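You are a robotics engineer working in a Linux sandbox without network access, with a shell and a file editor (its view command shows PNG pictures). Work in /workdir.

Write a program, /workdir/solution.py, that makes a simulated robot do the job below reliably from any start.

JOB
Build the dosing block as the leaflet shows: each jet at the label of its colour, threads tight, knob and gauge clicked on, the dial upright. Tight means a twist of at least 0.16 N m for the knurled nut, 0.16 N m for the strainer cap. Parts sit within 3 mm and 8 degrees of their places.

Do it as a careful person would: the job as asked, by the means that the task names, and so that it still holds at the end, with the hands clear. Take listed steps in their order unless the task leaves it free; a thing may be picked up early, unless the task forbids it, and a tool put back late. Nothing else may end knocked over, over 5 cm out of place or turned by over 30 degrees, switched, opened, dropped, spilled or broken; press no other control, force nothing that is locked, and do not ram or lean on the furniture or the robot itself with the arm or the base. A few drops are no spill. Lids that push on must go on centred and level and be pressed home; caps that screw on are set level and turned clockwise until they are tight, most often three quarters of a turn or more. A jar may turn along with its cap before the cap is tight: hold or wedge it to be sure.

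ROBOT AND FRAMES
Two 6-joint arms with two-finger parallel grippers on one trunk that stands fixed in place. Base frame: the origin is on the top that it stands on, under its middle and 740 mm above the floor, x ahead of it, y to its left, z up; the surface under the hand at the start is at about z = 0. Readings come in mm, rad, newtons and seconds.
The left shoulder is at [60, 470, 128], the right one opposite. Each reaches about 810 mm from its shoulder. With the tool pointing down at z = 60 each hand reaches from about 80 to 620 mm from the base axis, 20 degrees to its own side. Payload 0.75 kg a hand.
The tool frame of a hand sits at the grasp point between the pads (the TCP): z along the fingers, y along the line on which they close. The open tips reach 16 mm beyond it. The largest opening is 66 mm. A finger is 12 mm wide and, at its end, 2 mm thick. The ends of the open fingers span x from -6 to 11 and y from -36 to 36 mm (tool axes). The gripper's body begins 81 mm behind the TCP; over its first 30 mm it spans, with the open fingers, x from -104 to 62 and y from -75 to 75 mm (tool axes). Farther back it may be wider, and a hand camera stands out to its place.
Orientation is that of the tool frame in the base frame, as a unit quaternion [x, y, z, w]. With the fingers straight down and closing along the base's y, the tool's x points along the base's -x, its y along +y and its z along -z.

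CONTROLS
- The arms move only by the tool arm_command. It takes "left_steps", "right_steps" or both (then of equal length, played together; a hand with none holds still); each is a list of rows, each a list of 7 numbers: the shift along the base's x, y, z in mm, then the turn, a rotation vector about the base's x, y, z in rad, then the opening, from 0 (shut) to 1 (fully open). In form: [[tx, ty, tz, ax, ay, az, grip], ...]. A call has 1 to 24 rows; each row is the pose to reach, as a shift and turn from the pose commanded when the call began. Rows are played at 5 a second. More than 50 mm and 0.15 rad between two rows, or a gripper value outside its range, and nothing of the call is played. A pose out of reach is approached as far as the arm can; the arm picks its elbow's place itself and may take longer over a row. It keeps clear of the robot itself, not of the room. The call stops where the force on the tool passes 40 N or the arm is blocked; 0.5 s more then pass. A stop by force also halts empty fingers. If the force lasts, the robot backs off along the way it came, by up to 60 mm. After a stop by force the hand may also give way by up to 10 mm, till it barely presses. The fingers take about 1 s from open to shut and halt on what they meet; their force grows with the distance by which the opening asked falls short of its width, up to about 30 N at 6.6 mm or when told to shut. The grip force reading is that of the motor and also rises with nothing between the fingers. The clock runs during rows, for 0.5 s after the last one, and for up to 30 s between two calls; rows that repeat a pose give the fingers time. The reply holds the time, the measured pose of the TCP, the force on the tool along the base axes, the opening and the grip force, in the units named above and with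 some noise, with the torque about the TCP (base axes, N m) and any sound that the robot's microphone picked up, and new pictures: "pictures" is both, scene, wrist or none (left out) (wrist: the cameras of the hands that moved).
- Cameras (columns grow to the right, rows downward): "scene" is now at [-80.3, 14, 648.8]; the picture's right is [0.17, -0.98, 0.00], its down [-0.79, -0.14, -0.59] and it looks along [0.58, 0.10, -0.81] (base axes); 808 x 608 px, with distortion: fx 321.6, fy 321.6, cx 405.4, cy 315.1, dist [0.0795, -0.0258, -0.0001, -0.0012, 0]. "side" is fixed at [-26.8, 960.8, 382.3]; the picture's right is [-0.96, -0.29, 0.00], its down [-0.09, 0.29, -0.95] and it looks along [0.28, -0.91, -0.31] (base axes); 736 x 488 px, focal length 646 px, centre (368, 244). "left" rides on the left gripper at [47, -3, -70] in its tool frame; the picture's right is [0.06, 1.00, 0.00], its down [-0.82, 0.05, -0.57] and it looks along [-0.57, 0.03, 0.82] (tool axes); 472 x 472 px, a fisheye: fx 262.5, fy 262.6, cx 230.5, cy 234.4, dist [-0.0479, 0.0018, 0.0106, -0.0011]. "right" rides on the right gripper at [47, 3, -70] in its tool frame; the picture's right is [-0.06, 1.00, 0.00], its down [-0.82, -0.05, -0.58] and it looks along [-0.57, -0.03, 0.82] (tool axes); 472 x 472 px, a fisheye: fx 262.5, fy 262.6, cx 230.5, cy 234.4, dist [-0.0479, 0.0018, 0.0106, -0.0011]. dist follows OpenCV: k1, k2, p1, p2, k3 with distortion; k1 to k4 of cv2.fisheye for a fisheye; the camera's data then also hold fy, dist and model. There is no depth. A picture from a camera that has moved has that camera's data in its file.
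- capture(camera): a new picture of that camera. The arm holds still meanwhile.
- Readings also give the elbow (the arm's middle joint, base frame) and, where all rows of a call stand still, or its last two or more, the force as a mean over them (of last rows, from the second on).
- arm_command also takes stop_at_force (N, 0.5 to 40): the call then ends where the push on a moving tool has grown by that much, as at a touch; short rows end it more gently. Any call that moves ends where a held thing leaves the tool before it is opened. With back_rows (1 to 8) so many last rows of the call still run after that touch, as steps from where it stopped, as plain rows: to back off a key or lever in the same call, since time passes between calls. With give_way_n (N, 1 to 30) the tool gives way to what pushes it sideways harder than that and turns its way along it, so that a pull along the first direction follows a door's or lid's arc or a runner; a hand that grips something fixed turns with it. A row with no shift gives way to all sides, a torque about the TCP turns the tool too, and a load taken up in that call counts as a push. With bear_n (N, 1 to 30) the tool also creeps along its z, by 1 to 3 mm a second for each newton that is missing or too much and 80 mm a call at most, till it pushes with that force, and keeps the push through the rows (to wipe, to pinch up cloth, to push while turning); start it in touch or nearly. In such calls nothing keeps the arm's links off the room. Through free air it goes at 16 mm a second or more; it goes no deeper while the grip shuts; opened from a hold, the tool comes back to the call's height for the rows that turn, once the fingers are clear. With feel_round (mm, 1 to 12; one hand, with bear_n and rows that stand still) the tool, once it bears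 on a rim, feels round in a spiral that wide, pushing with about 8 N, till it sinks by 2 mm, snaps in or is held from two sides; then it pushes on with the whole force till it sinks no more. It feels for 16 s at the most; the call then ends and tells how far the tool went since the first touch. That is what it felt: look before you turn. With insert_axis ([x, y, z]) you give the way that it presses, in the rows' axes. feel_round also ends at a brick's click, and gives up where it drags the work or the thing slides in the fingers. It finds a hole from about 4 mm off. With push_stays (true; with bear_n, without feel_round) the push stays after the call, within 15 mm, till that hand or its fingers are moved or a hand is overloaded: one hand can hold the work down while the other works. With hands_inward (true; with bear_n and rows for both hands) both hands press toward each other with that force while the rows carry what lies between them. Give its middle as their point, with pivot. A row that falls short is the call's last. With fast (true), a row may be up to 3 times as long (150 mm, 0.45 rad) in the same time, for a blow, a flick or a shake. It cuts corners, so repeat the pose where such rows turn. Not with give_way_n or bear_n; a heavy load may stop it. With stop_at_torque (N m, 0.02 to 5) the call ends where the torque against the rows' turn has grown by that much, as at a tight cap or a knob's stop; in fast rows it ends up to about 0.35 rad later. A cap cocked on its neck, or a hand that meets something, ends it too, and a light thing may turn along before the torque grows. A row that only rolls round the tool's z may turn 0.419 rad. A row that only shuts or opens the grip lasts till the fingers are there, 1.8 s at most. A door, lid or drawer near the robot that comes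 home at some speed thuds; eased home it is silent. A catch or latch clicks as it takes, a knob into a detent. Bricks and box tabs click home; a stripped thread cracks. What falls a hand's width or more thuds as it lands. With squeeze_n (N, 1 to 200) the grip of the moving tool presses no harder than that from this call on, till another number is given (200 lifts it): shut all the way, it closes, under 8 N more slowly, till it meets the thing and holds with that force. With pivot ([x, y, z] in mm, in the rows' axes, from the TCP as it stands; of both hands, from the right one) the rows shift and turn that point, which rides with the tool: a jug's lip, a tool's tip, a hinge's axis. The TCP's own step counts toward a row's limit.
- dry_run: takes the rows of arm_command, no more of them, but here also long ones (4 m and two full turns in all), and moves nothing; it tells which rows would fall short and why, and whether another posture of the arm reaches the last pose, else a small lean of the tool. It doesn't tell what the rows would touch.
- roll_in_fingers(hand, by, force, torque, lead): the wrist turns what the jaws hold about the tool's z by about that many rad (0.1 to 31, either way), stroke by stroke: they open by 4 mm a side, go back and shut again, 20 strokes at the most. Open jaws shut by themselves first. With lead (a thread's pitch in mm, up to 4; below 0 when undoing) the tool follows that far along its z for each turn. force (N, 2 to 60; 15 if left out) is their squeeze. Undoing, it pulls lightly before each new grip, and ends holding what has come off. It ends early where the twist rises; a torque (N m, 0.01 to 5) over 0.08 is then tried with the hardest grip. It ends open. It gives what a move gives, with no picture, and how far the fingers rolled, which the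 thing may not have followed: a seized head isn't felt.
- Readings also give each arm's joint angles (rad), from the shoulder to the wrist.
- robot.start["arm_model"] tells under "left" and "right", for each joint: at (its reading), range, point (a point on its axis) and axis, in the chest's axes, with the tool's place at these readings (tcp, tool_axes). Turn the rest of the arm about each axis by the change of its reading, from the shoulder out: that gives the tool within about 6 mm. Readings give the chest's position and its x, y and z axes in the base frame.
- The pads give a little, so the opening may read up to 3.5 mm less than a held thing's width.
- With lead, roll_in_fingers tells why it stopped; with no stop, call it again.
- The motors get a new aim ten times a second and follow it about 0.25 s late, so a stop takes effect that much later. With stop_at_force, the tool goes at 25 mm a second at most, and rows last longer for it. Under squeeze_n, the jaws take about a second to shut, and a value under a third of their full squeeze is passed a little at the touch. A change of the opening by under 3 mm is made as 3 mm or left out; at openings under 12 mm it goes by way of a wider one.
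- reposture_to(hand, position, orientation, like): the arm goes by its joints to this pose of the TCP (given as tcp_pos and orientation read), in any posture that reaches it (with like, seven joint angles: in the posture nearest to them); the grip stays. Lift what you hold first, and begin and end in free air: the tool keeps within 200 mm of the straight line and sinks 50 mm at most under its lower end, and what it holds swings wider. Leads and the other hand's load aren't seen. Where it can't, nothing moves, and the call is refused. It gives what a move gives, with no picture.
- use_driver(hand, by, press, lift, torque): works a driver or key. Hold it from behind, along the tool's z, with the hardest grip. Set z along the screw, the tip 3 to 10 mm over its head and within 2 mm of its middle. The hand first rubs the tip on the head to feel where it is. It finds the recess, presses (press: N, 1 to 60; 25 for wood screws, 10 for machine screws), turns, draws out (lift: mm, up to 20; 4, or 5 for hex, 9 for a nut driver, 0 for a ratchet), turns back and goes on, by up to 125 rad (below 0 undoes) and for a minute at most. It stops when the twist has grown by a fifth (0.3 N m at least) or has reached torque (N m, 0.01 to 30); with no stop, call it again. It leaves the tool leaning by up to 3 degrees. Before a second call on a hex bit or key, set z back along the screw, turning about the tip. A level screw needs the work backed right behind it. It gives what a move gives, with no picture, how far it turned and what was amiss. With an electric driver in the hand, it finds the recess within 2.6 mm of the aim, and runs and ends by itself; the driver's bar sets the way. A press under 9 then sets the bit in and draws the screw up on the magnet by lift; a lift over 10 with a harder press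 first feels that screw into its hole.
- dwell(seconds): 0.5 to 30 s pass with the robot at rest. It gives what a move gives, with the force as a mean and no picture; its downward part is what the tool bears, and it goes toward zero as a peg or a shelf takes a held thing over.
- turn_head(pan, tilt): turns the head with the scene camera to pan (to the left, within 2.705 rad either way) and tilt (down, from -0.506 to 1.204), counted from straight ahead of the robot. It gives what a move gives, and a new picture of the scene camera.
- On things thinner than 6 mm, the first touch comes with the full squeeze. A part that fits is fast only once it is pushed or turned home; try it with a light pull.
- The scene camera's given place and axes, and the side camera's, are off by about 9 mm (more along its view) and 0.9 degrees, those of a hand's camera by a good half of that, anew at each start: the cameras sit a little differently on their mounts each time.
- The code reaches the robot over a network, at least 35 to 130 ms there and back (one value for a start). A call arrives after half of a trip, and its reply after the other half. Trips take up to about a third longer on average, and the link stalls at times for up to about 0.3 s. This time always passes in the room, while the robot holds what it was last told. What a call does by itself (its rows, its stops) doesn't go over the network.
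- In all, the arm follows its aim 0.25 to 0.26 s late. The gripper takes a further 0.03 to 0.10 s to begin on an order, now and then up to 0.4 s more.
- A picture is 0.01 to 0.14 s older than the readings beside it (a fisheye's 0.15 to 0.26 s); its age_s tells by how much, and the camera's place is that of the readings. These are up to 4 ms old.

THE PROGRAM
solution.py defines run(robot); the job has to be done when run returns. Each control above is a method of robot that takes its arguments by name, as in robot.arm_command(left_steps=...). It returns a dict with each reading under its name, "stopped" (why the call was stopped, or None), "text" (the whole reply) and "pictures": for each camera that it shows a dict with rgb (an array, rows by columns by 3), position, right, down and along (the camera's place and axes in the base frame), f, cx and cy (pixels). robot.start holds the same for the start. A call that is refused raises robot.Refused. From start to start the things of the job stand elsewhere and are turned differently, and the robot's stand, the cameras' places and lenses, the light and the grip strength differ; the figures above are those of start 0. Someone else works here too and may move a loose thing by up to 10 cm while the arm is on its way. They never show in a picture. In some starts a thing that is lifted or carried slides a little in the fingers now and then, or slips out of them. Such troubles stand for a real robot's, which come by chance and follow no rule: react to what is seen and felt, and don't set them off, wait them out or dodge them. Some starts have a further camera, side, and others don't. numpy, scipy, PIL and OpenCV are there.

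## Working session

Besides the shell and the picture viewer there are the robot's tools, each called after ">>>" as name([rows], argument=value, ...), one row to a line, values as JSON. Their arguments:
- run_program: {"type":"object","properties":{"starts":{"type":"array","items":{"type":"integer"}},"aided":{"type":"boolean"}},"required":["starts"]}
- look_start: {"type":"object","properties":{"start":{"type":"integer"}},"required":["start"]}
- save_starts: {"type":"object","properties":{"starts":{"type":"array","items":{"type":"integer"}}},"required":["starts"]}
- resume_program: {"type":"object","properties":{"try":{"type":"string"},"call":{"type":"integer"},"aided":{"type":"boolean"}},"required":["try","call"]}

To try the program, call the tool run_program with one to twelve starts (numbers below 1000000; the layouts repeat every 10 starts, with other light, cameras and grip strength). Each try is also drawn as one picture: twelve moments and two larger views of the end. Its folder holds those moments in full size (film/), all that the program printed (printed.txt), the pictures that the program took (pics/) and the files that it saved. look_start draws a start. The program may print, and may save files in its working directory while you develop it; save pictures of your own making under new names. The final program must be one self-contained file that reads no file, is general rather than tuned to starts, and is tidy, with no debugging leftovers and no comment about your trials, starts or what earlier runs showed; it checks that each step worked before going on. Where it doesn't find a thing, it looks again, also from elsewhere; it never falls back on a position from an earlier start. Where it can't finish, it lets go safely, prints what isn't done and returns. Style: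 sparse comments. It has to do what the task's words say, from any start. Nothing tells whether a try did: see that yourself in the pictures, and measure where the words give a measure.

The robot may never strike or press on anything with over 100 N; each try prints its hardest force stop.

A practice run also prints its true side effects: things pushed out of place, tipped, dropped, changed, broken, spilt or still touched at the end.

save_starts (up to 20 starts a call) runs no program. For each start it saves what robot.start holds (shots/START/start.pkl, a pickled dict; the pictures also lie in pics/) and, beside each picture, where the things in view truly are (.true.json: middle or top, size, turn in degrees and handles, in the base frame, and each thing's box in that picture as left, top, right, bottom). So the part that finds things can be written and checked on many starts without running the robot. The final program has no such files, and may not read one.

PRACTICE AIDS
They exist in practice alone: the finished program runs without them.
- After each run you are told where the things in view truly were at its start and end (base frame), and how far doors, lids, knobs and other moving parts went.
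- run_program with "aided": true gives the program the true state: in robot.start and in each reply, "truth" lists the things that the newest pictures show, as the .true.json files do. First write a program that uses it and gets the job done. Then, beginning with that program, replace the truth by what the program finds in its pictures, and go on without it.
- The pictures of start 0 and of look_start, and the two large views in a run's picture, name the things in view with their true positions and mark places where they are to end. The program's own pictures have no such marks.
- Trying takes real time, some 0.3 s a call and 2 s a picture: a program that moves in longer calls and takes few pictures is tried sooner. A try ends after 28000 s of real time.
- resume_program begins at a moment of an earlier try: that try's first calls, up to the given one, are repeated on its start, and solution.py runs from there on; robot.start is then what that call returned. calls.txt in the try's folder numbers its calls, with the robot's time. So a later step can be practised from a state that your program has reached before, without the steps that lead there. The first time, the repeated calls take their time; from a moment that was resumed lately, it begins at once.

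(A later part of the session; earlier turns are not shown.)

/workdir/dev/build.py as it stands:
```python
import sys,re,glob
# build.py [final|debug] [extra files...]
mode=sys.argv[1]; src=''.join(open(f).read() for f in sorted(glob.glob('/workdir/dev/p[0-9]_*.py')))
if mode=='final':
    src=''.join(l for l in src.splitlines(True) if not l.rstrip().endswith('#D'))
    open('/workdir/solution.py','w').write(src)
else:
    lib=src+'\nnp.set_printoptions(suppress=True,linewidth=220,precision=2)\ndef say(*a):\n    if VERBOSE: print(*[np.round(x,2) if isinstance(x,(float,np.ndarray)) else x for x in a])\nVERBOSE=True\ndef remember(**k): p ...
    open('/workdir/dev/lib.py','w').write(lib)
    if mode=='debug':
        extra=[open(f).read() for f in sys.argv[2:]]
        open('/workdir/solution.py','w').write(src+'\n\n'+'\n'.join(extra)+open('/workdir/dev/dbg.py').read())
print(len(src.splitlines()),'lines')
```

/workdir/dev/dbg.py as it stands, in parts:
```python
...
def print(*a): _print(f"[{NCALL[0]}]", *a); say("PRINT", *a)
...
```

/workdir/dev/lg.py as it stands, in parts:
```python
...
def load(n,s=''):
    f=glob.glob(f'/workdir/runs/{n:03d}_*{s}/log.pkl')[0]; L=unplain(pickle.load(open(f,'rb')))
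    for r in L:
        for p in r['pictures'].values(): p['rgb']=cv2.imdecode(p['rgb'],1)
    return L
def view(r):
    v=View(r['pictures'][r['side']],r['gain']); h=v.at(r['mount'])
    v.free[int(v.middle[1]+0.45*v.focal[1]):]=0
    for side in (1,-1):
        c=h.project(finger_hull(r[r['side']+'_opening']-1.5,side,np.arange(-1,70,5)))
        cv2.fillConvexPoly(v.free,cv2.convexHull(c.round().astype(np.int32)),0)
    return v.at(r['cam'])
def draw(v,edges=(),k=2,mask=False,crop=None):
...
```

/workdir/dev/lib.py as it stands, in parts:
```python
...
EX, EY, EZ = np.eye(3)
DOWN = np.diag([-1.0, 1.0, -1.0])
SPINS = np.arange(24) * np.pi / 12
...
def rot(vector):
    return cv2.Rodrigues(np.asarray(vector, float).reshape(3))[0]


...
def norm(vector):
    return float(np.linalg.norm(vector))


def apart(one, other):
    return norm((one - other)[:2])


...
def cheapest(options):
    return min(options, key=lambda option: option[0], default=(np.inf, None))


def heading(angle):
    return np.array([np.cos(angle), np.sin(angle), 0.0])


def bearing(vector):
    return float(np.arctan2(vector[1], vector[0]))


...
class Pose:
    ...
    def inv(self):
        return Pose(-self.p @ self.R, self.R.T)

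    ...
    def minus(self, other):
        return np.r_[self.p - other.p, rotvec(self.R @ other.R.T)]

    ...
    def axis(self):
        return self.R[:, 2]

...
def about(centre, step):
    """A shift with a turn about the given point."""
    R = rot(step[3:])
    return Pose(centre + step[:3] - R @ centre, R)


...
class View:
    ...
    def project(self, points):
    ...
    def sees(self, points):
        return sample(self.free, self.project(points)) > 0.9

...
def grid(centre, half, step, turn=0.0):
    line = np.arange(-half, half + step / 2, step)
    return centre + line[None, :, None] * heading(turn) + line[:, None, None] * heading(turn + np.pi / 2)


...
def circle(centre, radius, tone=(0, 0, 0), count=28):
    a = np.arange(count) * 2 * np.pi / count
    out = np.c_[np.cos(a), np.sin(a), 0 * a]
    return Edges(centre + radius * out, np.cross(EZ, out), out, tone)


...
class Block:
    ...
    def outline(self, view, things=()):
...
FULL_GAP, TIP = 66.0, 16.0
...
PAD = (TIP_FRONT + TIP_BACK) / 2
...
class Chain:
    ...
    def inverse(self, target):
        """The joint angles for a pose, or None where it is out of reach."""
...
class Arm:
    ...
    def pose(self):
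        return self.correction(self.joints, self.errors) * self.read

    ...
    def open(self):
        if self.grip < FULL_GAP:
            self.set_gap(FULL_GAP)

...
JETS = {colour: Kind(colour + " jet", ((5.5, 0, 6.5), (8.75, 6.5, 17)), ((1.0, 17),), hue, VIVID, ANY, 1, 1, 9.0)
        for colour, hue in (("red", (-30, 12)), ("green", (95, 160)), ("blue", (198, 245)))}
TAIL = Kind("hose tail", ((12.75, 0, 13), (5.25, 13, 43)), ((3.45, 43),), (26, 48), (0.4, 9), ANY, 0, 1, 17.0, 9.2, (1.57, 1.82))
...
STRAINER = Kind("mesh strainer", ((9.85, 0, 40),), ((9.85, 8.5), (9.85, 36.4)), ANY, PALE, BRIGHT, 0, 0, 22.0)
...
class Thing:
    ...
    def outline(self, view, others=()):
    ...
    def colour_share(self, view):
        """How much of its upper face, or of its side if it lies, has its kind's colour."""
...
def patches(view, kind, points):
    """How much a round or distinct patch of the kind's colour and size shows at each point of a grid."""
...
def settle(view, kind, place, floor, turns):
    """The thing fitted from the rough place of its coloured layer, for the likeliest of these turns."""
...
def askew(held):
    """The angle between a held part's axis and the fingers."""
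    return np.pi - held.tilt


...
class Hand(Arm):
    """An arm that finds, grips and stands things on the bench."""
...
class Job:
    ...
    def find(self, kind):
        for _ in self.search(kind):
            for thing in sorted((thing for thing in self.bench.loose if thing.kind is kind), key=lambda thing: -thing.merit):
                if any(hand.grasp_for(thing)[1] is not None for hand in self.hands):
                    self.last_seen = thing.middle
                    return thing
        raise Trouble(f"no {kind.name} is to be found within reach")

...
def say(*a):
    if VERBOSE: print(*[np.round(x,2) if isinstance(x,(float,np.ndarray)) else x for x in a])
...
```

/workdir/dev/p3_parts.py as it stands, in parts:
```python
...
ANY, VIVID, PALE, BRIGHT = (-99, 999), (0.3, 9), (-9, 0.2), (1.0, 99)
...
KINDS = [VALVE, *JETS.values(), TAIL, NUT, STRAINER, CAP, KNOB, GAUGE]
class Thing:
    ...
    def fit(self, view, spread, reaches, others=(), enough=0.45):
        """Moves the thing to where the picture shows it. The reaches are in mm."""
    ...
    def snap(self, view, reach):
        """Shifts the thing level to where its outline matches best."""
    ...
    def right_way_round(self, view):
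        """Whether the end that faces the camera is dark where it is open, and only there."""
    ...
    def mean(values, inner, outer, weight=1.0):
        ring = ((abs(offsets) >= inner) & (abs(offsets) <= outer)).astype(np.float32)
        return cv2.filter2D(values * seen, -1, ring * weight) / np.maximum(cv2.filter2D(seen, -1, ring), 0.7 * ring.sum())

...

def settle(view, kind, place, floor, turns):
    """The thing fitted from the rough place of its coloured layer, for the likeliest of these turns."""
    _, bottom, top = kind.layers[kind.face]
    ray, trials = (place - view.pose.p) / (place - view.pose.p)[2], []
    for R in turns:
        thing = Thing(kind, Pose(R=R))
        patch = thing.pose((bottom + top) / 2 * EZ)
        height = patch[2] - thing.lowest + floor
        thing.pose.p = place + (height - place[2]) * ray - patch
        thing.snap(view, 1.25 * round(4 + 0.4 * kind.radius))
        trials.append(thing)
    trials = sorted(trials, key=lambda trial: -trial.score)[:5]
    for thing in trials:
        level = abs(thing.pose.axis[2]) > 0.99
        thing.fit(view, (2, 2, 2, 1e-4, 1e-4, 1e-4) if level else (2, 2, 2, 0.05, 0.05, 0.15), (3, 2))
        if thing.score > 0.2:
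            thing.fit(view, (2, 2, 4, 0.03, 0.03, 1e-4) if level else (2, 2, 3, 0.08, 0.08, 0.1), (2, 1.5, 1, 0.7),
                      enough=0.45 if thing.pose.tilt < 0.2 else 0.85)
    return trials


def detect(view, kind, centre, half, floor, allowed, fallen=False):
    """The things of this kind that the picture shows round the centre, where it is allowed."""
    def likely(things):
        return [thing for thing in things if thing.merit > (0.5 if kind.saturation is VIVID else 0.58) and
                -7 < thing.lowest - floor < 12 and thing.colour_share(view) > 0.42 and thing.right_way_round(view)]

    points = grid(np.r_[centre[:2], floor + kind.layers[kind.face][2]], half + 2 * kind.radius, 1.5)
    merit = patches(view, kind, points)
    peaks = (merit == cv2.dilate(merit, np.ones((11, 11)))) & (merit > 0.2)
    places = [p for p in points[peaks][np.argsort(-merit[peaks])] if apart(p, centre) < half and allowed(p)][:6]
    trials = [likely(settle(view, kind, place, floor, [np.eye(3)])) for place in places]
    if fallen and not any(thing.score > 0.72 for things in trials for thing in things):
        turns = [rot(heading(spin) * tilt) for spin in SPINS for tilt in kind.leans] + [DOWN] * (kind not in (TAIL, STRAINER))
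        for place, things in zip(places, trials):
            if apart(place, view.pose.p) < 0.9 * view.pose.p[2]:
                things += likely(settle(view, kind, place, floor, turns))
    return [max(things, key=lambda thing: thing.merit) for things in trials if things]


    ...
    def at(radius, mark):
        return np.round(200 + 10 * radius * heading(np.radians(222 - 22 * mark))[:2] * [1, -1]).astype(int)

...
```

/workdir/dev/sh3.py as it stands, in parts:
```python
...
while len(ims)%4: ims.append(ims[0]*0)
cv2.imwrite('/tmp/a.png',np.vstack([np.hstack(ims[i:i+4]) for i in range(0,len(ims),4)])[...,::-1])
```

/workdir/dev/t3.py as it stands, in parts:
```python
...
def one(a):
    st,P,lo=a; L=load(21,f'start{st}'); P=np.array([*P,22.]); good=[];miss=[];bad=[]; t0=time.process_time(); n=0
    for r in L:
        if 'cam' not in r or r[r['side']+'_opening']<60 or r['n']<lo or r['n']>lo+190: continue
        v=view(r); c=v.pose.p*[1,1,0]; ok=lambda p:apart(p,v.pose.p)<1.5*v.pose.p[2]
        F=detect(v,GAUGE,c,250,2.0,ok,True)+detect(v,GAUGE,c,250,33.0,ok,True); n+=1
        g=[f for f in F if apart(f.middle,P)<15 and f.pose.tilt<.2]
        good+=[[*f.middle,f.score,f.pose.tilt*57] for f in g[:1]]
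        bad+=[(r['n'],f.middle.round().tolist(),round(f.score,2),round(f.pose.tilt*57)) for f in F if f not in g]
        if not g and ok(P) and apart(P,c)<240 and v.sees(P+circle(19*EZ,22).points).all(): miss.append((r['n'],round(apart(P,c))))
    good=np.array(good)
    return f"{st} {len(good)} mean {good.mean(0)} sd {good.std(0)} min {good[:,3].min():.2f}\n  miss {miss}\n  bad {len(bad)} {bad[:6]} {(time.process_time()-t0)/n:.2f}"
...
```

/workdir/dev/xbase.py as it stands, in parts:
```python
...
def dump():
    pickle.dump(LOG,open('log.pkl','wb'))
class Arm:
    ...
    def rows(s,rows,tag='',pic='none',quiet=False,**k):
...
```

```bash
cd /workdir/dev; cat > t4.py <<'E'
from lg import *
import lib; lib.VERBOSE=False
ims=[]
for n,st,c,p,k in ((20,5,257,(366,218),JETS['blue']),(20,5,261,(366,218),JETS['blue']),(21,21,814,(145,147),STRAINER),(20,5,334,(248,400),TAIL),(21,21,239,(237,403),TAIL)):
    L=load(n,f'start{st}')
    r=[r for r in L if r['n']==c][0]; v=view(r); p=np.array([*p,15.])
    print(st,c,v.pose.p,v.level)
    points = grid(np.r_[p[:2], 2 + k.layers[k.face][2]], 40 + 2 * k.radius, 1.5)
    merit = patches(v, k, points)
    peaks = (merit == cv2.dilate(merit, np.ones((11, 11)))) & (merit > 0.1); best=[]
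    for place,m in zip(points[peaks],merit[peaks]):
        if apart(place,p)>28: continue
        T=settle(v,k,place,2.0,[np.eye(3)])+settle(v,k,place,2.0,[rot(heading(spin) * tilt) for spin in SPINS for tilt in k.leans]); best+=T
        print(' place',place,round(m,2),[(round(t.score,2),round(t.pose.tilt*57),round(bearing(t.pose.axis)*57.3),round(t.colour_share(v),1)) for t in T])
    t=max(best,key=lambda t:t.score); ims.append(draw(v,[t.outline(v)],k=5,crop=(t.middle,38)))
cv2.imwrite('/tmp/a.png',np.hstack(ims)[...,::-1])
E
timeout 200 python t4.py
```

```text
5 257 [332.94 227.76 136.74] 160.28469848632812
 place [364.  217.5  19. ] 0.89 [(0.57, 0, -97, 1.0), (0.53, 87, 23, 0.0), (0.56, 83, -61, 1.0), (0.32, 89, 141, 0.9), (0.55, 87, 23, 0.0), (0.46, 90, 50, 0.8)]
5 261 [339.9  251.72 140.65] 151.0825958251953
 place [367. 219.  19.] 0.99 [(0.43, 1, -139, 1.0), (0.73, 88, 23, 1.0), (0.71, 88, 24, 1.0), (0.52, 83, 117, 0.9), (0.5, 90, -72, 0.9), (0.47, 89, 130, 1.0)]
21 814 [126.37 175.98 146.21] 149.48013305664062
 place [133.3 141.3  42. ] 0.13 [(0.46, 1, 69, 0.5), (0.61, 83, 104, 0.8), (0.57, 87, -76, 0.9), (0.55, 83, 104, 0.8), (0.45, 84, -83, 0.8), (0.37, 90, -58, 0.6)]
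 place [157.3 141.3  42. ] 0.27 [(0.12, 0, -150, 0.9), (0.16, 92, -171, 0.5), (0.16, 88, 8, 0.5), (0.13, 91, -162, 0.6), (0.13, 89, 16, 0.5), (0.2, 90, -14, 0.9)]
 place [136.3 157.8  42. ] 0.28 [(0.54, 1, 61, 0.6), (0.76, 89, -76, 0.8), (0.66, 95, 104, 0.8), (0.57, 85, -78, 0.9), (0.37, 88, 97, 0.7), (0.78, 89, -75, 0.9)]
 place [131.8 168.3  42. ] 0.3 [(0.54, 2, 67, 0.5), (0.3, 88, 105, 0.8), (0.42, 92, -77, 0.7), (0.25, 91, -169, 0.3), (0.17, 89, -86, 0.7), (0.31, 88, 104, 0.8)]
5 334 [246.17 405.1  142.88] 172.1431884765625
 place [251.5 396.   15. ] 0.75 [(0.59, 0, 145, 0.8), (0.18, 103, -148, 0.5), (0.18, 102, -168, 0.4), (0.21, 92, -179, 0.4), (0.24, 99, 67, 0.4), (0.16, 88, -29, 0.4)]
21 239 [238.91 370.35 137.84] 133.54904174804688
 place [236.  394.5  15. ] 0.38 [(0.75, 0, -106, 0.4), (0.28, 86, 46, 0.7), (0.25, 103, -26, 0.6), (0.28, 86, 64, 0.8), (0.29, 104, -42, 0.4), (0.21, 84, 60, 0.7)]
```

View /tmp/a.png

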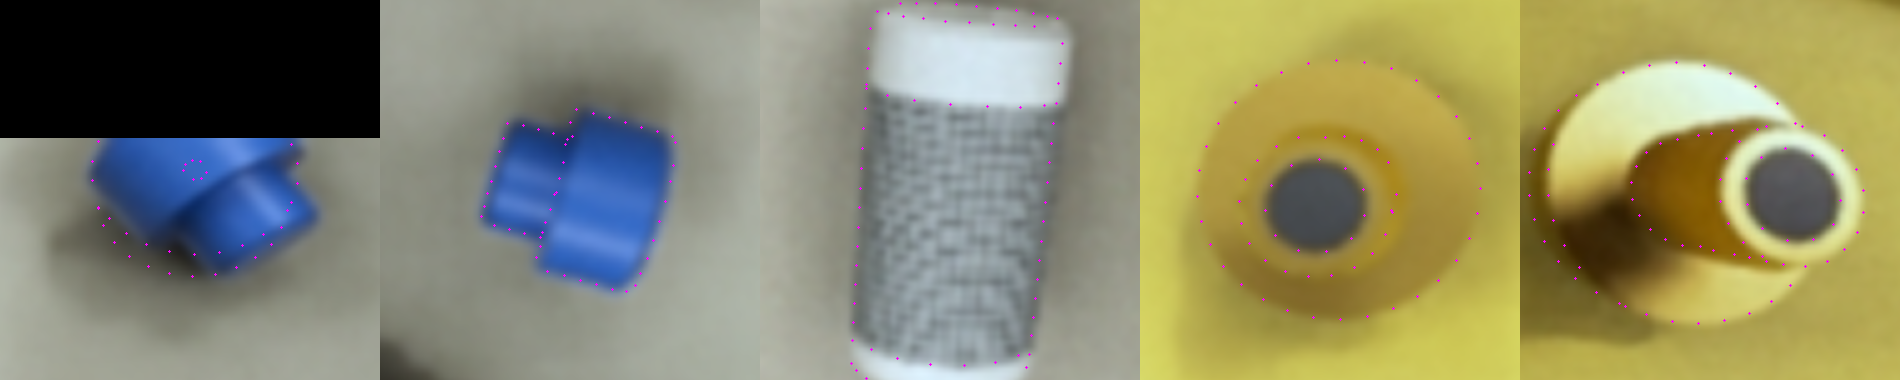

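```bash
cd /workdir/dev; python - <<'E'
s=open('p3_parts.py').read()
old=s[s.index("def settle("):s.index("def detect(")]
new='''def settle(view, trials):
    """The likeliest of these roughly placed things, fitted to the picture."""
    for thing in trials:
        thing.snap(view, 1.25 * round(4 + 0.4 * thing.kind.radius))
    trials = sorted(trials, key=lambda trial: -trial.score)[:5]
    for thing in trials:
        level = abs(thing.pose.axis[2]) > 0.99
        thing.fit(view, (2, 2, 2, 1e-4, 1e-4, 1e-4) if level else (2, 2, 2, 0.05, 0.05, 0.15), (3, 2))
        if thing.score > 0.2:
            thing.fit(view, (2, 2, 4, 0.03, 0.03, 1e-4) if level else (2, 2, 3, 0.08, 0.08, 0.1), (2, 1.5, 1, 0.7),
                      enough=0.6 if thing.pose.tilt < 0.2 else 0.85)
    return trials


'''
s=s.replace(old,new)
old=s[s.index("    def likely(things):"):s.index("    points = grid(np.r_[centre[:2], floor")]
new='''    def guess(place, R):
        thing, ray = Thing(kind, Pose(R=R)), place - view.pose.p
        patch = thing.pose(np.mean(kind.layers[kind.face][1:]) * EZ)
        thing.pose.p = place + (patch[2] - thing.lowest + floor - place[2]) * ray / ray[2] - patch
        return thing

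    def likely(place, turns):
        return [thing for thing in settle(view, [guess(place, R) for R in turns])
                if thing.merit > (0.5 if kind.saturation is VIVID else 0.58) and -7 < thing.lowest - floor < 12
                and thing.colour_share(view) > 0.42 and thing.right_way_round(view)]

'''
s=s.replace(old,new)
s=s.replace("likely(settle(view, kind, place, floor, [np.eye(3)]))","likely(place, [np.eye(3)])").replace("likely(settle(view, kind, place, floor, turns))","likely(place, turns)")
open('p3_parts.py','w').write(s)
E
python build.py lib; cat > mkheld.py <<'E'
from lg import *
import pickle
out=[]
for R in sys.argv[1:]:
  for d in sorted(glob.glob(f'/workdir/runs/{int(R):03d}_*')):
    st=d.split('_')[-1]; L=load(int(R),st); rows=[]
    for r in L:
        if 'cam' in r and r.get('things') and r['args']['%s_steps'%r['side']][0][6]==0:
            n,p=r['things'][0]; k=[k for k in KINDS if k.name==n][0]; m=Thing(k,p).middle
            T=[t for t in r.get('truth',[]) if t['name']==n and norm(np.array(t['centre'])-m)<30]
            if T: rows.append((r,k,p,np.array(T[0]['centre'])-m,T[0].get('tilt',0)))
    med=np.median([x[3] for x in rows],0)
    for r,k,p,e,tl in rows:
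        held=r['tool'].inv()*p
        if askew(held)<0.1 and norm(e-med)<3 and tl<4:
            r={a:b for a,b in r.items() if a not in('truth','things')}
            out.append((f'{R}{st}:{r["n"]}',k.name,r,held.p,held.R,r['tool'].R.T@(e-med)))
pickle.dump(out,open('/tmp/held.pkl','wb')); print(len(out))
E
python mkheld.py 20 21; cat > bh.py <<'E'
from lg import *
import pickle,collections,lib
from multiprocessing import Pool
cv2.setNumThreads(1)
H=pickle.load(open('/tmp/held.pkl','rb'))
def old(v,load):
    kind,before,trials=load.kind,load.pose,[]
    for tilt, drop in ((0.03 * (kind.height / 40) ** 2, 0), (0.15, 0), (0.1, 7), (0.1, 14)):
        trial = Thing(kind, Pose(before.p + drop * EZ, before.R))
        trial.fit(v, (2, 0.7, 3, 0.01, tilt, 1e-4), (4, 3, 2, 1.5))
        trial.fit(v, (1, 0.5, 1.5, 0.005, tilt / 2, 1e-4), (1, 0.7, 0.5))
        trials.append((-trial.score - 0.1 * (not trials), trial))
    return cheapest(trials)[1]
exec(open('bh_new.py').read())
CASES={'0':(0,0,0),'z4':(0,4,0),'z9':(0,9,0),'x4':(4,0,0),'t+':(0,0,.14),'t-':(0,0,-.14),'t25':(0,0,.4)}
def one(i):
    name,kn,r,p,R,e=H[i]; k=[k for k in KINDS if k.name==kn][0]; v=view(r).at(r['mount']); rng=np.random.default_rng(i)
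    true=Pose(p+e*0.5,R); res={}
    for c,(dx,dz,t) in CASES.items():
        prior=about(np.array([PAD,0,TIP-5]),np.array([-dx*rng.choice([-1,1])+rng.normal()*1,0,-dz+rng.normal()*1,0,-t+rng.normal()*.015,0]))*true
        for f in FUN:
            o=f(v,Thing(k,prior)); d=o.pose.minus(true); res[c,f.__name__]=(abs(d[0]),abs(d[2]),abs(d[4])*57.3,o.score)
    return kn.split()[-1],res
R=Pool(2).map(one,range(len(H)))
for c in CASES:
    for f in FUN:
        s=f'{c:4}{f.__name__:5}'
        for kn in('valve','jet','tail','nut','strainer','cap','knob'):
            a=np.array([r[c,f.__name__] for n,r in R if n==kn]); s+=f' {kn[:4]} x{np.percentile(a[:,0],80):4.1f} bad{np.mean((a[:,0]>2.5)|(a[:,1]>4)|(a[:,2]>8))*100:3.0f}%'
        print(s)
E
cat > bh_new.py <<'E'
def new(v,load):
    kind,before,trials=load.kind,load.pose,[]
    pinch=np.array([PAD,0,TIP-5])
    for tilt, drop in ((0,0),(0,6),(0,12),(.2,0),(-.2,0),(.4,0),(-.4,0)):
        trial = Thing(kind, about(pinch,np.array([0,0,drop,0,tilt,0]))*before)
        free=0.03 * (kind.height / 40) ** 2 if not tilt else 0.04
        trial.fit(v, (2, 0.7, 3, 0.01, free, 1e-4), (4, 3, 2, 1.5))
        trial.fit(v, (1, 0.5, 1.5, 0.005, free / 2, 1e-4), (1, 0.7, 0.5))
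        n=v.sees(trial.outline(v).points).sum()
        if not trials: n0=n
        trials.append((-trial.score*min(1,n/n0) + 0.12*(tilt!=0)+0.06*(drop>0), trial))
    return cheapest(trials)[1]
FUN=[old,new]
E
export OMP_NUM_THREADS=1 OPENBLAS_NUM_THREADS=1; time python bh.py
```

```text
1620 lines
200
0   old   valv x 0.4 bad  0% jet x 0.6 bad 10% tail x 0.5 bad  0% nut x 0.6 bad  0% stra x 1.1 bad 13% cap x 0.4 bad  0% knob x 0.6 bad  0%
0   new   valv x 0.4 bad  0% jet x 0.8 bad 13% tail x 0.5 bad  0% nut x 0.6 bad  0% stra x 0.8 bad  7% cap x 0.4 bad  0% knob x 0.6 bad  0%
z4  old   valv x 0.4 bad  0% jet x 0.8 bad  7% tail x 0.6 bad  0% nut x 0.6 bad  0% stra x 0.9 bad  7% cap x 0.4 bad  0% knob x 0.7 bad  0%
z4  new   valv x 0.4 bad  0% jet x 0.9 bad  7% tail x 0.5 bad  0% nut x 0.6 bad  0% stra x 0.9 bad  7% cap x 0.4 bad  0% knob x 0.7 bad  0%
z9  old   valv x 0.4 bad  0% jet x 0.7 bad  7% tail x 0.6 bad  0% nut x 0.6 bad  0% stra x 0.9 bad 33% cap x 0.4 bad  0% knob x 0.7 bad  0%
z9  new   valv x 0.4 bad  0% jet x 0.6 bad  0% tail x 0.6 bad  0% nut x 0.5 bad  0% stra x 0.8 bad 20% cap x 0.4 bad  0% knob x 0.6 bad  0%
x4  old   valv x 3.2 bad 31% jet x 1.1 bad 43% tail x 1.7 bad 26% nut x 0.6 bad  3% stra x 1.6 bad 20% cap x 0.4 bad  0% knob x 0.7 bad 14%
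x4  new   valv x 3.6 bad 31% jet x 1.2 bad 43% tail x 0.8 bad 23% nut x 0.6 bad  3% stra x 1.3 bad 13% cap x 0.4 bad  0% knob x 0.7 bad 14%
t+  old   valv x 0.6 bad 17% jet x 0.9 bad 50% tail x 0.5 bad  3% nut x 0.6 bad  2% stra x 1.3 bad 20% cap x 0.5 bad  0% knob x 0.5 bad 29%
t+  new   valv x 0.5 bad 17% jet x 1.0 bad 20% tail x 0.4 bad  0% nut x 0.5 bad  0% stra x 1.3 bad 20% cap x 0.5 bad  0% knob x 0.5 bad  0%
t-  old   valv x 0.4 bad  6% jet x 0.8 bad 17% tail x 1.0 bad 14% nut x 0.6 bad  0% stra x 0.7 bad  0% cap x 0.4 bad  6% knob x 0.5 bad  0%
t-  new   valv x 0.4 bad  3% jet x 1.0 bad 13% tail x 0.7 bad  9% nut x 0.6 bad  0% stra x 0.8 bad  0% cap x 0.4 bad  0% knob x 0.8 bad 29%
t25 old   valv x11.9 bad 97% jet x 1.9 bad 87% tail x 6.2 bad100% nut x 5.7 bad100% stra x16.2 bad100% cap x 7.4 bad 88% knob x 4.0 bad 86%
t25 new   valv x 0.4 bad  6% jet x 1.1 bad 30% tail x 0.5 bad  0% nut x 0.5 bad  0% stra x 5.6 bad 33% cap x 0.4 bad  0% knob x 0.5 bad 14%
real	1m22.521s
user	2m39.451s
sys	0m0.841s
```

```bash
cd /workdir/dev; cat > bh_new.py <<'E'
import copy
def mk(name,unmask,pen=(.12,.06),tilts=((0,0),(0,6),(0,12),(.2,0),(-.2,0),(.4,0),(-.4,0)),snap=False):
  def new(v,load):
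    kind,before,trials=load.kind,load.pose,[]
    pinch=np.array([PAD,0,TIP-5])
    if unmask:
        v=copy.copy(v); v.free=v.free.copy(); r,b,t=kind.layers[kind.held]
        c=v.project(before(np.concatenate([circle(z*EZ,r+5).points for z in (b,t)])))
        cv2.fillConvexPoly(v.free,cv2.convexHull(c.round().astype(np.int32)),1)
    for tilt, drop in tilts:
        trial = Thing(kind, about(pinch,np.array([0,0,drop,0,tilt,0]))*before)
        free=0.03 * (kind.height / 40) ** 2 if not tilt else 0.04
        if snap:
            y=trial.pose.p[1]; trial.snap(v,3.75); trial.pose.p[1]=y
        trial.fit(v, (2, 0.7, 3, 0.01, free, 1e-4), (4, 3, 2, 1.5) if not snap else (2.5,2,1.5))
        trial.fit(v, (1, 0.5, 1.5, 0.005, free / 2, 1e-4), (1, 0.7, 0.5))
        n=v.sees(trial.outline(v).points).sum()
        if not trials: n0=n
        trials.append((-trial.score*min(1,n/n0) + pen[0]*(tilt!=0)+pen[1]*(drop>0), trial))
    return cheapest(trials)[1]
  new.__name__=name; return new
FUN=[mk('unm',True),mk('snap',True,snap=True)]
E
export OMP_NUM_THREADS=1 OPENBLAS_NUM_THREADS=1; time python bh.py
```

```text
0   unm   valv x 0.3 bad  0% jet x 0.6 bad  3% tail x 0.6 bad  0% nut x 0.6 bad  0% stra x 0.5 bad  0% cap x 0.5 bad  0% knob x 0.7 bad  0%
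0   snap  valv x 0.3 bad  0% jet x 0.7 bad  3% tail x 0.6 bad  0% nut x 0.6 bad  0% stra x 1.1 bad 13% cap x 0.5 bad  0% knob x 0.6 bad  0%
z4  unm   valv x 0.4 bad  0% jet x 0.8 bad  7% tail x 0.5 bad  0% nut x 0.6 bad  0% stra x 0.6 bad  7% cap x 0.5 bad  0% knob x 0.8 bad  0%
z4  snap  valv x 0.4 bad  0% jet x 0.8 bad  3% tail x 0.6 bad  0% nut x 0.6 bad  0% stra x 0.6 bad 13% cap x 0.6 bad  0% knob x 0.8 bad  0%
z9  unm   valv x 0.3 bad  0% jet x 0.7 bad  0% tail x 0.7 bad  3% nut x 0.6 bad  0% stra x 0.7 bad 13% cap x 0.5 bad  0% knob x 0.7 bad  0%
z9  snap  valv x 0.4 bad  0% jet x 0.5 bad  3% tail x 0.6 bad  0% nut x 0.6 bad  0% stra x 0.6 bad 13% cap x 0.5 bad  0% knob x 0.7 bad  0%
x4  unm   valv x 1.2 bad 25% jet x 1.6 bad 47% tail x 1.3 bad 26% nut x 0.6 bad  2% stra x 0.5 bad  0% cap x 0.5 bad  0% knob x 0.4 bad  0%
x4  snap  valv x 0.4 bad  6% jet x 0.7 bad  3% tail x 0.6 bad  0% nut x 0.6 bad  0% stra x 0.6 bad  7% cap x 0.5 bad  0% knob x 0.7 bad  0%
t+  unm   valv x 3.0 bad 25% jet x 1.0 bad 23% tail x 0.4 bad  0% nut x 0.5 bad  2% stra x 1.1 bad  7% cap x 0.5 bad  0% knob x 0.5 bad  0%
t+  snap  valv x 4.1 bad 31% jet x 1.1 bad 30% tail x 0.8 bad 17% nut x 0.6 bad  0% stra x 2.1 bad 13% cap x 0.5 bad  0% knob x 0.5 bad  0%
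t-  unm   valv x 1.1 bad 14% jet x 1.0 bad 23% tail x 0.7 bad  3% nut x 0.5 bad  0% stra x 0.6 bad  0% cap x 0.7 bad  0% knob x 1.0 bad  0%
t-  snap  valv x 2.0 bad 14% jet x 0.8 bad 20% tail x 0.9 bad 23% nut x 0.5 bad  0% stra x 1.1 bad  7% cap x 0.5 bad  0% knob x 0.7 bad  0%
t25 unm   valv x 8.7 bad 25% jet x 1.3 bad 27% tail x 0.6 bad  0% nut x 0.6 bad  0% stra x16.1 bad 47% cap x 0.5 bad  0% knob x 0.5 bad  0%
t25 snap  valv x 9.8 bad 28% jet x 1.6 bad 33% tail x 0.5 bad  3% nut x 0.6 bad  0% stra x16.9 bad 47% cap x 0.5 bad  0% knob x 0.5 bad  0%
real	1m57.345s
user	3m49.345s
sys	0m1.126s
```

```bash
cd /workdir/dev; cat > bh_new.py <<'E'
import copy
def mk(name,pen,pw):
  def new(v,load):
    kind,before,trials=load.kind,load.pose,[]
    pinch=np.array([PAD,0,TIP-5])
    v=copy.copy(v); v.free=v.free.copy(); r,b,t=kind.layers[kind.held]
    c=v.project(before(np.concatenate([circle(z*EZ,r+7).points for z in (b-8,t)])))
    cv2.fillConvexPoly(v.free,cv2.convexHull(c.round().astype(np.int32)),1)
    for dx, drop, tilt in ((0,0,0),(0,6,0),(0,12,0),(3.5,0,0),(-3.5,0,0),(0,0,.17),(0,0,-.17),(0,0,.38),(0,0,-.38)):
        trial = Thing(kind, about(pinch,np.array([dx,0,drop,0,tilt,0]))*before)
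        free=0.03 * (kind.height / 40) ** 2 if not tilt else 0.04
        trial.fit(v, (2, 0.7, 3, 0.01, free, 1e-4), (3, 2.5, 2, 1.5))
        trial.fit(v, (1, 0.5, 1.5, 0.005, free / 2, 1e-4), (1, 0.7, 0.5))
        n=v.sees(trial.outline(v).points).sum()
        if not trials: n0=n
        trials.append((-trial.score*min(1,n/n0)**pw + pen[0]*(tilt!=0)+pen[1]*bool(trials), trial))
    return cheapest(trials)[1]
  new.__name__=name; return new
FUN=[mk('p1',(.06,.06),1),mk('p.4',(.06,.06),.4)]
E
export OMP_NUM_THREADS=1 OPENBLAS_NUM_THREADS=1; time python bh.py
```

```text
0   p1    valv x 0.3 bad  0% jet x 0.7 bad  3% tail x 0.6 bad  0% nut x 0.6 bad  0% stra x 0.5 bad  0% cap x 0.5 bad  0% knob x 0.7 bad  0%
0   p.4   valv x 0.3 bad  0% jet x 0.9 bad 10% tail x 0.6 bad  0% nut x 0.6 bad  0% stra x 0.5 bad  0% cap x 0.5 bad  0% knob x 0.7 bad  0%
z4  p1    valv x 0.4 bad  0% jet x 0.7 bad  0% tail x 0.5 bad  0% nut x 0.6 bad  0% stra x 0.6 bad  7% cap x 0.5 bad  0% knob x 0.7 bad  0%
z4  p.4   valv x 0.4 bad  0% jet x 0.7 bad  0% tail x 0.5 bad  0% nut x 0.6 bad  0% stra x 0.6 bad  7% cap x 0.5 bad  0% knob x 0.7 bad  0%
z9  p1    valv x 0.3 bad  0% jet x 0.6 bad  0% tail x 0.6 bad  0% nut x 0.6 bad  0% stra x 0.6 bad 13% cap x 0.6 bad  0% knob x 0.7 bad  0%
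z9  p.4   valv x 0.3 bad  0% jet x 0.6 bad  0% tail x 0.6 bad  0% nut x 0.6 bad  0% stra x 0.6 bad 13% cap x 0.6 bad  0% knob x 0.7 bad  0%
x4  p1    valv x 0.4 bad  0% jet x 0.7 bad  7% tail x 0.6 bad  0% nut x 0.6 bad  0% stra x 0.5 bad  0% cap x 0.6 bad  0% knob x 0.7 bad  0%
x4  p.4   valv x 0.4 bad  0% jet x 0.8 bad 10% tail x 0.6 bad  0% nut x 0.6 bad  0% stra x 0.5 bad  0% cap x 0.6 bad  0% knob x 0.7 bad  0%
t+  p1    valv x 3.6 bad 22% jet x 1.2 bad 20% tail x 0.5 bad  0% nut x 0.6 bad  0% stra x 2.0 bad 13% cap x 0.5 bad  0% knob x 0.5 bad  0%
t+  p.4   valv x 3.6 bad 22% jet x 1.2 bad 20% tail x 0.5 bad  0% nut x 0.6 bad  0% stra x 2.0 bad 13% cap x 0.5 bad  0% knob x 0.5 bad  0%
t-  p1    valv x 1.1 bad 14% jet x 1.0 bad 23% tail x 0.7 bad  0% nut x 0.5 bad  0% stra x 0.5 bad  7% cap x 0.7 bad  0% knob x 0.7 bad  0%
t-  p.4   valv x 0.4 bad 11% jet x 1.0 bad 20% tail x 0.7 bad  0% nut x 0.5 bad  0% stra x 0.6 bad  7% cap x 0.7 bad  0% knob x 0.5 bad  0%
t25 p1    valv x 0.6 bad 19% jet x 1.3 bad 30% tail x 0.6 bad  0% nut x 0.6 bad  0% stra x15.7 bad 53% cap x 0.6 bad  0% knob x 0.5 bad  0%
t25 p.4   valv x 4.3 bad 22% jet x 1.1 bad 30% tail x 0.6 bad  0% nut x 0.6 bad  0% stra x15.7 bad 53% cap x 0.6 bad  0% knob x 0.5 bad  0%
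real	2m30.008s
user	4m53.737s
sys	0m1.262s
```

```bash
cd /workdir/dev; cat > t4.py <<'E'
from lg import *
L=load(21,'start23')
for r in L:
    if r['n'] in (1072,1073,1074): print(r['n'],r['right_tcp_pos'],r['right_ft_force'],r['right_wrist_torque'],r['right_elbow'],r['text'][r['text'].find('stopped'):][:200] if r['stopped'] else '')
ims=[]
for c in (1074,): 
    r=[r for r in L if r['n']==c][0]; ims.append(cv2.resize(r['pictures']['right']['rgb'],(608,608)))
ims.append(L[0]['pictures']['scene']['rgb'])
r=[r for r in L if 'cam' in r and r['side']=='left' and r['tool'].p[1]>600]
if r: print(r[0]['tool'].p); ims.append(cv2.resize(r[0]['pictures']['left']['rgb'],(608,608)))
cv2.imwrite('/tmp/a.png',np.hstack(ims)[...,::-1])
E
python t4.py
cat > x4.py <<'E'
def run(robot):
    h=Hand(robot,"left"); first=True
    for z in (30,60,110):
      for yaw in (0,1.57,3.0):
        for lean in (0,0.2,0.4):
            out=[]
            for r in (90,105,120,135,150,165,180):
                P=Pose(h.chain.shoulder*[1,1,0]+[r,0,z],rot(lean*EY)@rot(yaw*EZ)@DOWN)
                rep=robot._r.dry_run(left_steps=[[*map(float,P.minus(h.read)),0.5]])
                if first or (r==180 and z==30 and yaw==0 and lean==0): print({k:v for k,v in rep.items() if 'left_' not in k and 'right_' not in k}); first=False
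                j=h.chain.inverse(P)
                bad="short" in rep["text"] and "no row" not in rep["text"]
                out.append(f"{r}:{'X' if bad else 'ok'}({'-' if j is None else round(j[2],2)})")
                say(z,yaw,lean,r,rep["text"][:300].replace("\n"," "))
            say("ROW",z,yaw,lean,*out)
E
python build.py debug x4.py
```

```text
1072 [421.2, -580.4, 202.4] [-4.7, 0.6, -2.2] [0.05, -0.15, -0.03] [132.1, -494.9, 424.1] stopped in row 20 (right hand): the arm was blocked; the commanded pose is now the measured one
1073 [267.3, -213.4, 188.9] [5.6, 6.7, 3.0] [-0.19, 0.13, 0.03] [84.1, -441.1, 432.1] 
1074 [267.2, -213.4, 188.8] [4.4, 5.4, 1.9] [-0.23, 0.08, 0.03] [84.1, -441.1, 432.1] 
[390.85 651.81 195.58]
1620 lines
```

View /tmp/a.png

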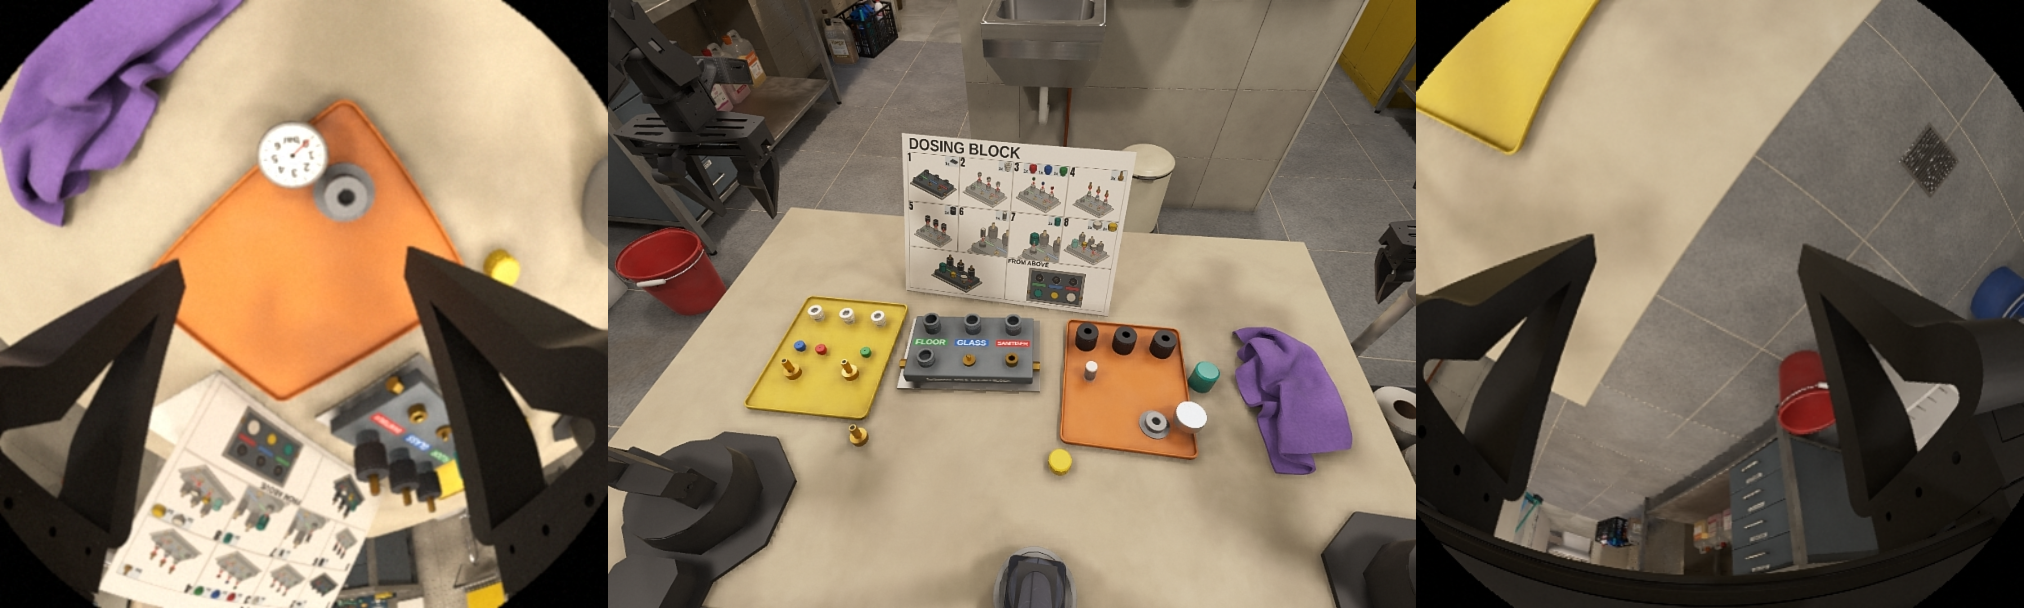

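>>> run_program(starts=[29], aided=true)

```text
start 29: the program ran to its end; ended at 16 s after 189 calls; force stops 0; side effects: none; picture: runs/022_start29/film.png
truly, at the start (base frame, mm): dosing block middle [301.0, 109.0, 30.0], turned 6.0 degrees; check valve middle [405.0, 417.0, 17.0], turned -90.0 degrees; green jet middle [330.0, 293.0, 13.0], turned -90.0 degrees; hose tail middle [190.0, 461.0, 22.0], turned -71.0 degrees; check valve middle [405.0, 355.0, 17.0], turned -90.0 degrees; blue jet middle [319.0, 450.0, 13.0], turned 54.0 degrees; hose tail middle [173.0, 352.0, 22.0], turned -101.0 degrees; check valve middle [405.0, 293.0, 17.0], turned -90.0 degrees; red jet middle [330.0, 355.0, 13.0], turned -90.0 degrees; hose tail middle [162.0, 304.0, 22.0], turned 169.0 degrees; mesh strainer middle [330.0, -115.0, 24.0], turned -90.0 degrees; knurled nut middle [405.0, -107.0, 23.0], turned -90.0 degrees; knurled nut middle [405.0, -175.0, 23.0], turned -90.0 degrees; knurled nut middle [405.0, -243.0, 23.0], turned -90.0 degrees; strainer cap middle [110.0, -205.0, 22.0], turned 110.0 degrees; flow knob middle [151.0, -101.0, 11.0], turned 87.0 degrees
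truly, at the end (base frame, mm): dosing block middle [301.0, 109.0, 30.0], turned 6.0 degrees; check valve middle [405.0, 417.0, 17.0], turned -90.0 degrees; green jet middle [330.0, 293.0, 13.0], turned -90.0 degrees; hose tail middle [190.0, 461.0, 22.0], turned -71.0 degrees; check valve middle [405.0, 355.0, 17.0], turned -90.0 degrees; blue jet middle [319.0, 450.0, 13.0], turned 54.0 degrees; hose tail middle [173.0, 352.0, 22.0], turned -101.0 degrees; check valve middle [405.0, 293.0, 17.0], turned -90.0 degrees; red jet middle [330.0, 355.0, 13.0], turned -90.0 degrees; hose tail middle [162.0, 304.0, 22.0], turned 169.0 degrees; mesh strainer middle [330.0, -115.0, 24.0], turned -90.0 degrees; knurled nut middle [405.0, -107.0, 23.0], turned -90.0 degrees; knurled nut middle [405.0, -175.0, 23.0], turned -90.0 degrees; knurled nut middle [405.0, -243.0, 23.0], turned -90.0 degrees; strainer cap middle [110.0, -205.0, 22.0], turned 110.0 degrees; flow knob middle [151.0, -101.0, 11.0], turned 87.0 degrees
_z': [0.0, 44.0]}, {'name': 'flow knob', 'centre': [151.0, -101.0, 11.0], 'size': [34.0, 34.0, 21.0], 'yaw': 87.0, 'tilt': 0, 'foot_top_z': [0.0, 21.0]}], 'pictures': {}}
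[0] {'stopped': None, 'text': 'every row is in reach', 'every row is in reach': '', 'truth': [{'name': 'dosing block', 'centre': [301.0, 109.0, 30.0], 'size': [250.0, 156.0, 60.0], 'yaw': 6.0, 'tilt': 0, 'foot_top_z': [0.0, 60.0]}, {'name': 'check valve', 'centre': [405.0, 417.0, 17.0], 'size': [25.0, 25.0, 26.0], 'yaw': -90.0, 'tilt': 0, 'foot_top_z': [4.0, 30.0]}, {'name': 'green jet', 'centre': [330.0, 293.0, 13.0], 'size': [18.0, 18.0, 17.0], 'yaw': -90.0, 'tilt': 0, 'foot_top_z': [4.0, 21.0]}, {'name': 'hose tail', 'centre': [190.0, 461.0, 22.0], 'size': [26.0, 26.0, 43.0], 'yaw': -71.0, 'tilt': 0, 'foot_top_z': [0.0, 43.0]}, {'name': 'check valve', 'centre': [405.0, 355.0, 17.0], 'size': [25.0, 25.0, 26.0], 'yaw': -90.0, 'tilt': 0, 'foot_top_z': [4.0, 30.0]}, {'name': 'blue jet', 'centre': [319.0, 450.0, 13.0], 'size': [18.0, 18.0, 17.0], 'yaw': 54.0, 'tilt': 5, 'foot_top_z': [3.0, 22.0]}, {'name': 'hose tail', 'centre': [173.0, 352.0, 22.0], 'size': [26.0, 26.0, 43.0], 'yaw': -101.0, 'tilt': 0, 'foot_top_z': [0.0, 43.0]}, {'name': 'check valve', 'centre': [405.0, 293.0, 17.0], 'size': [25.0, 25.0, 26.0], 'yaw': -90.0, 'tilt': 0, 'foot_top_z': [4.0, 30.0]}, {'name': 'red jet', 'centre': [330.0, 355.0, 13.0], 'size': [18.0, 18.0, 17.0], 'yaw': -90.0, 'tilt': 0, 'foot_top_z': [4.0, 21.0]}, {'name': 'hose tail', 'centre': [162.0, 304.0, 22.0], 'size': [26.0, 26.0, 43.0], 'yaw': 169.0, 'tilt': 0, 'foot_top_z': [0.0, 43.0]}, {'name': 'mesh strainer', 'centre': [330.0, -115.0, 24.0], 'size': [20.0, 20.0, 40.0], 'yaw': -90.0, 'tilt': 0, 'foot_top_z': [4.0, 44.0]}, {'name': 'knurled nut', 'centre': [405.0, -107.0, 23.0], 'size': [38.0, 38.0, 38.0], 'yaw': -90.0, 'tilt': 0, 'foot_top_z': [4.0, 42.0]}, {'name': 'knurled nut', 'centre': [405.0, -175.0, 23.0], 'size': [38.0, 38.0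, 38.0], 'yaw': -90.0, 'tilt': 0, 'foot_top_z': [4.0, 42.0]}, {'name': 'knurled nut', 'centre': [405.0, -243.0, 23.0], 'size': [38.0, 38.0, 38.0], 'yaw': -90.0, 'tilt': 0, 'foot_top_z': [4.0, 42.0]}, {'name': 'strainer cap', 'centre': [110.0, -205.0, 22.0], 'size': [38.0, 38.0, 44.0], 'yaw': 110.0, 'tilt': 0, 'foot_top_z': [0.0, 44.0]}, {'name': 'flow knob', 'centre': [151.0, -101.0, 11.0], 'size': [34.0, 34.0, 21.0], 'yaw': 87.0, 'tilt': 0, 'foot_top_z': [0.0, 21.0]}], 'pictures': {}}
[0] calls 0 real 23 cpu 1 sim 0.0
```

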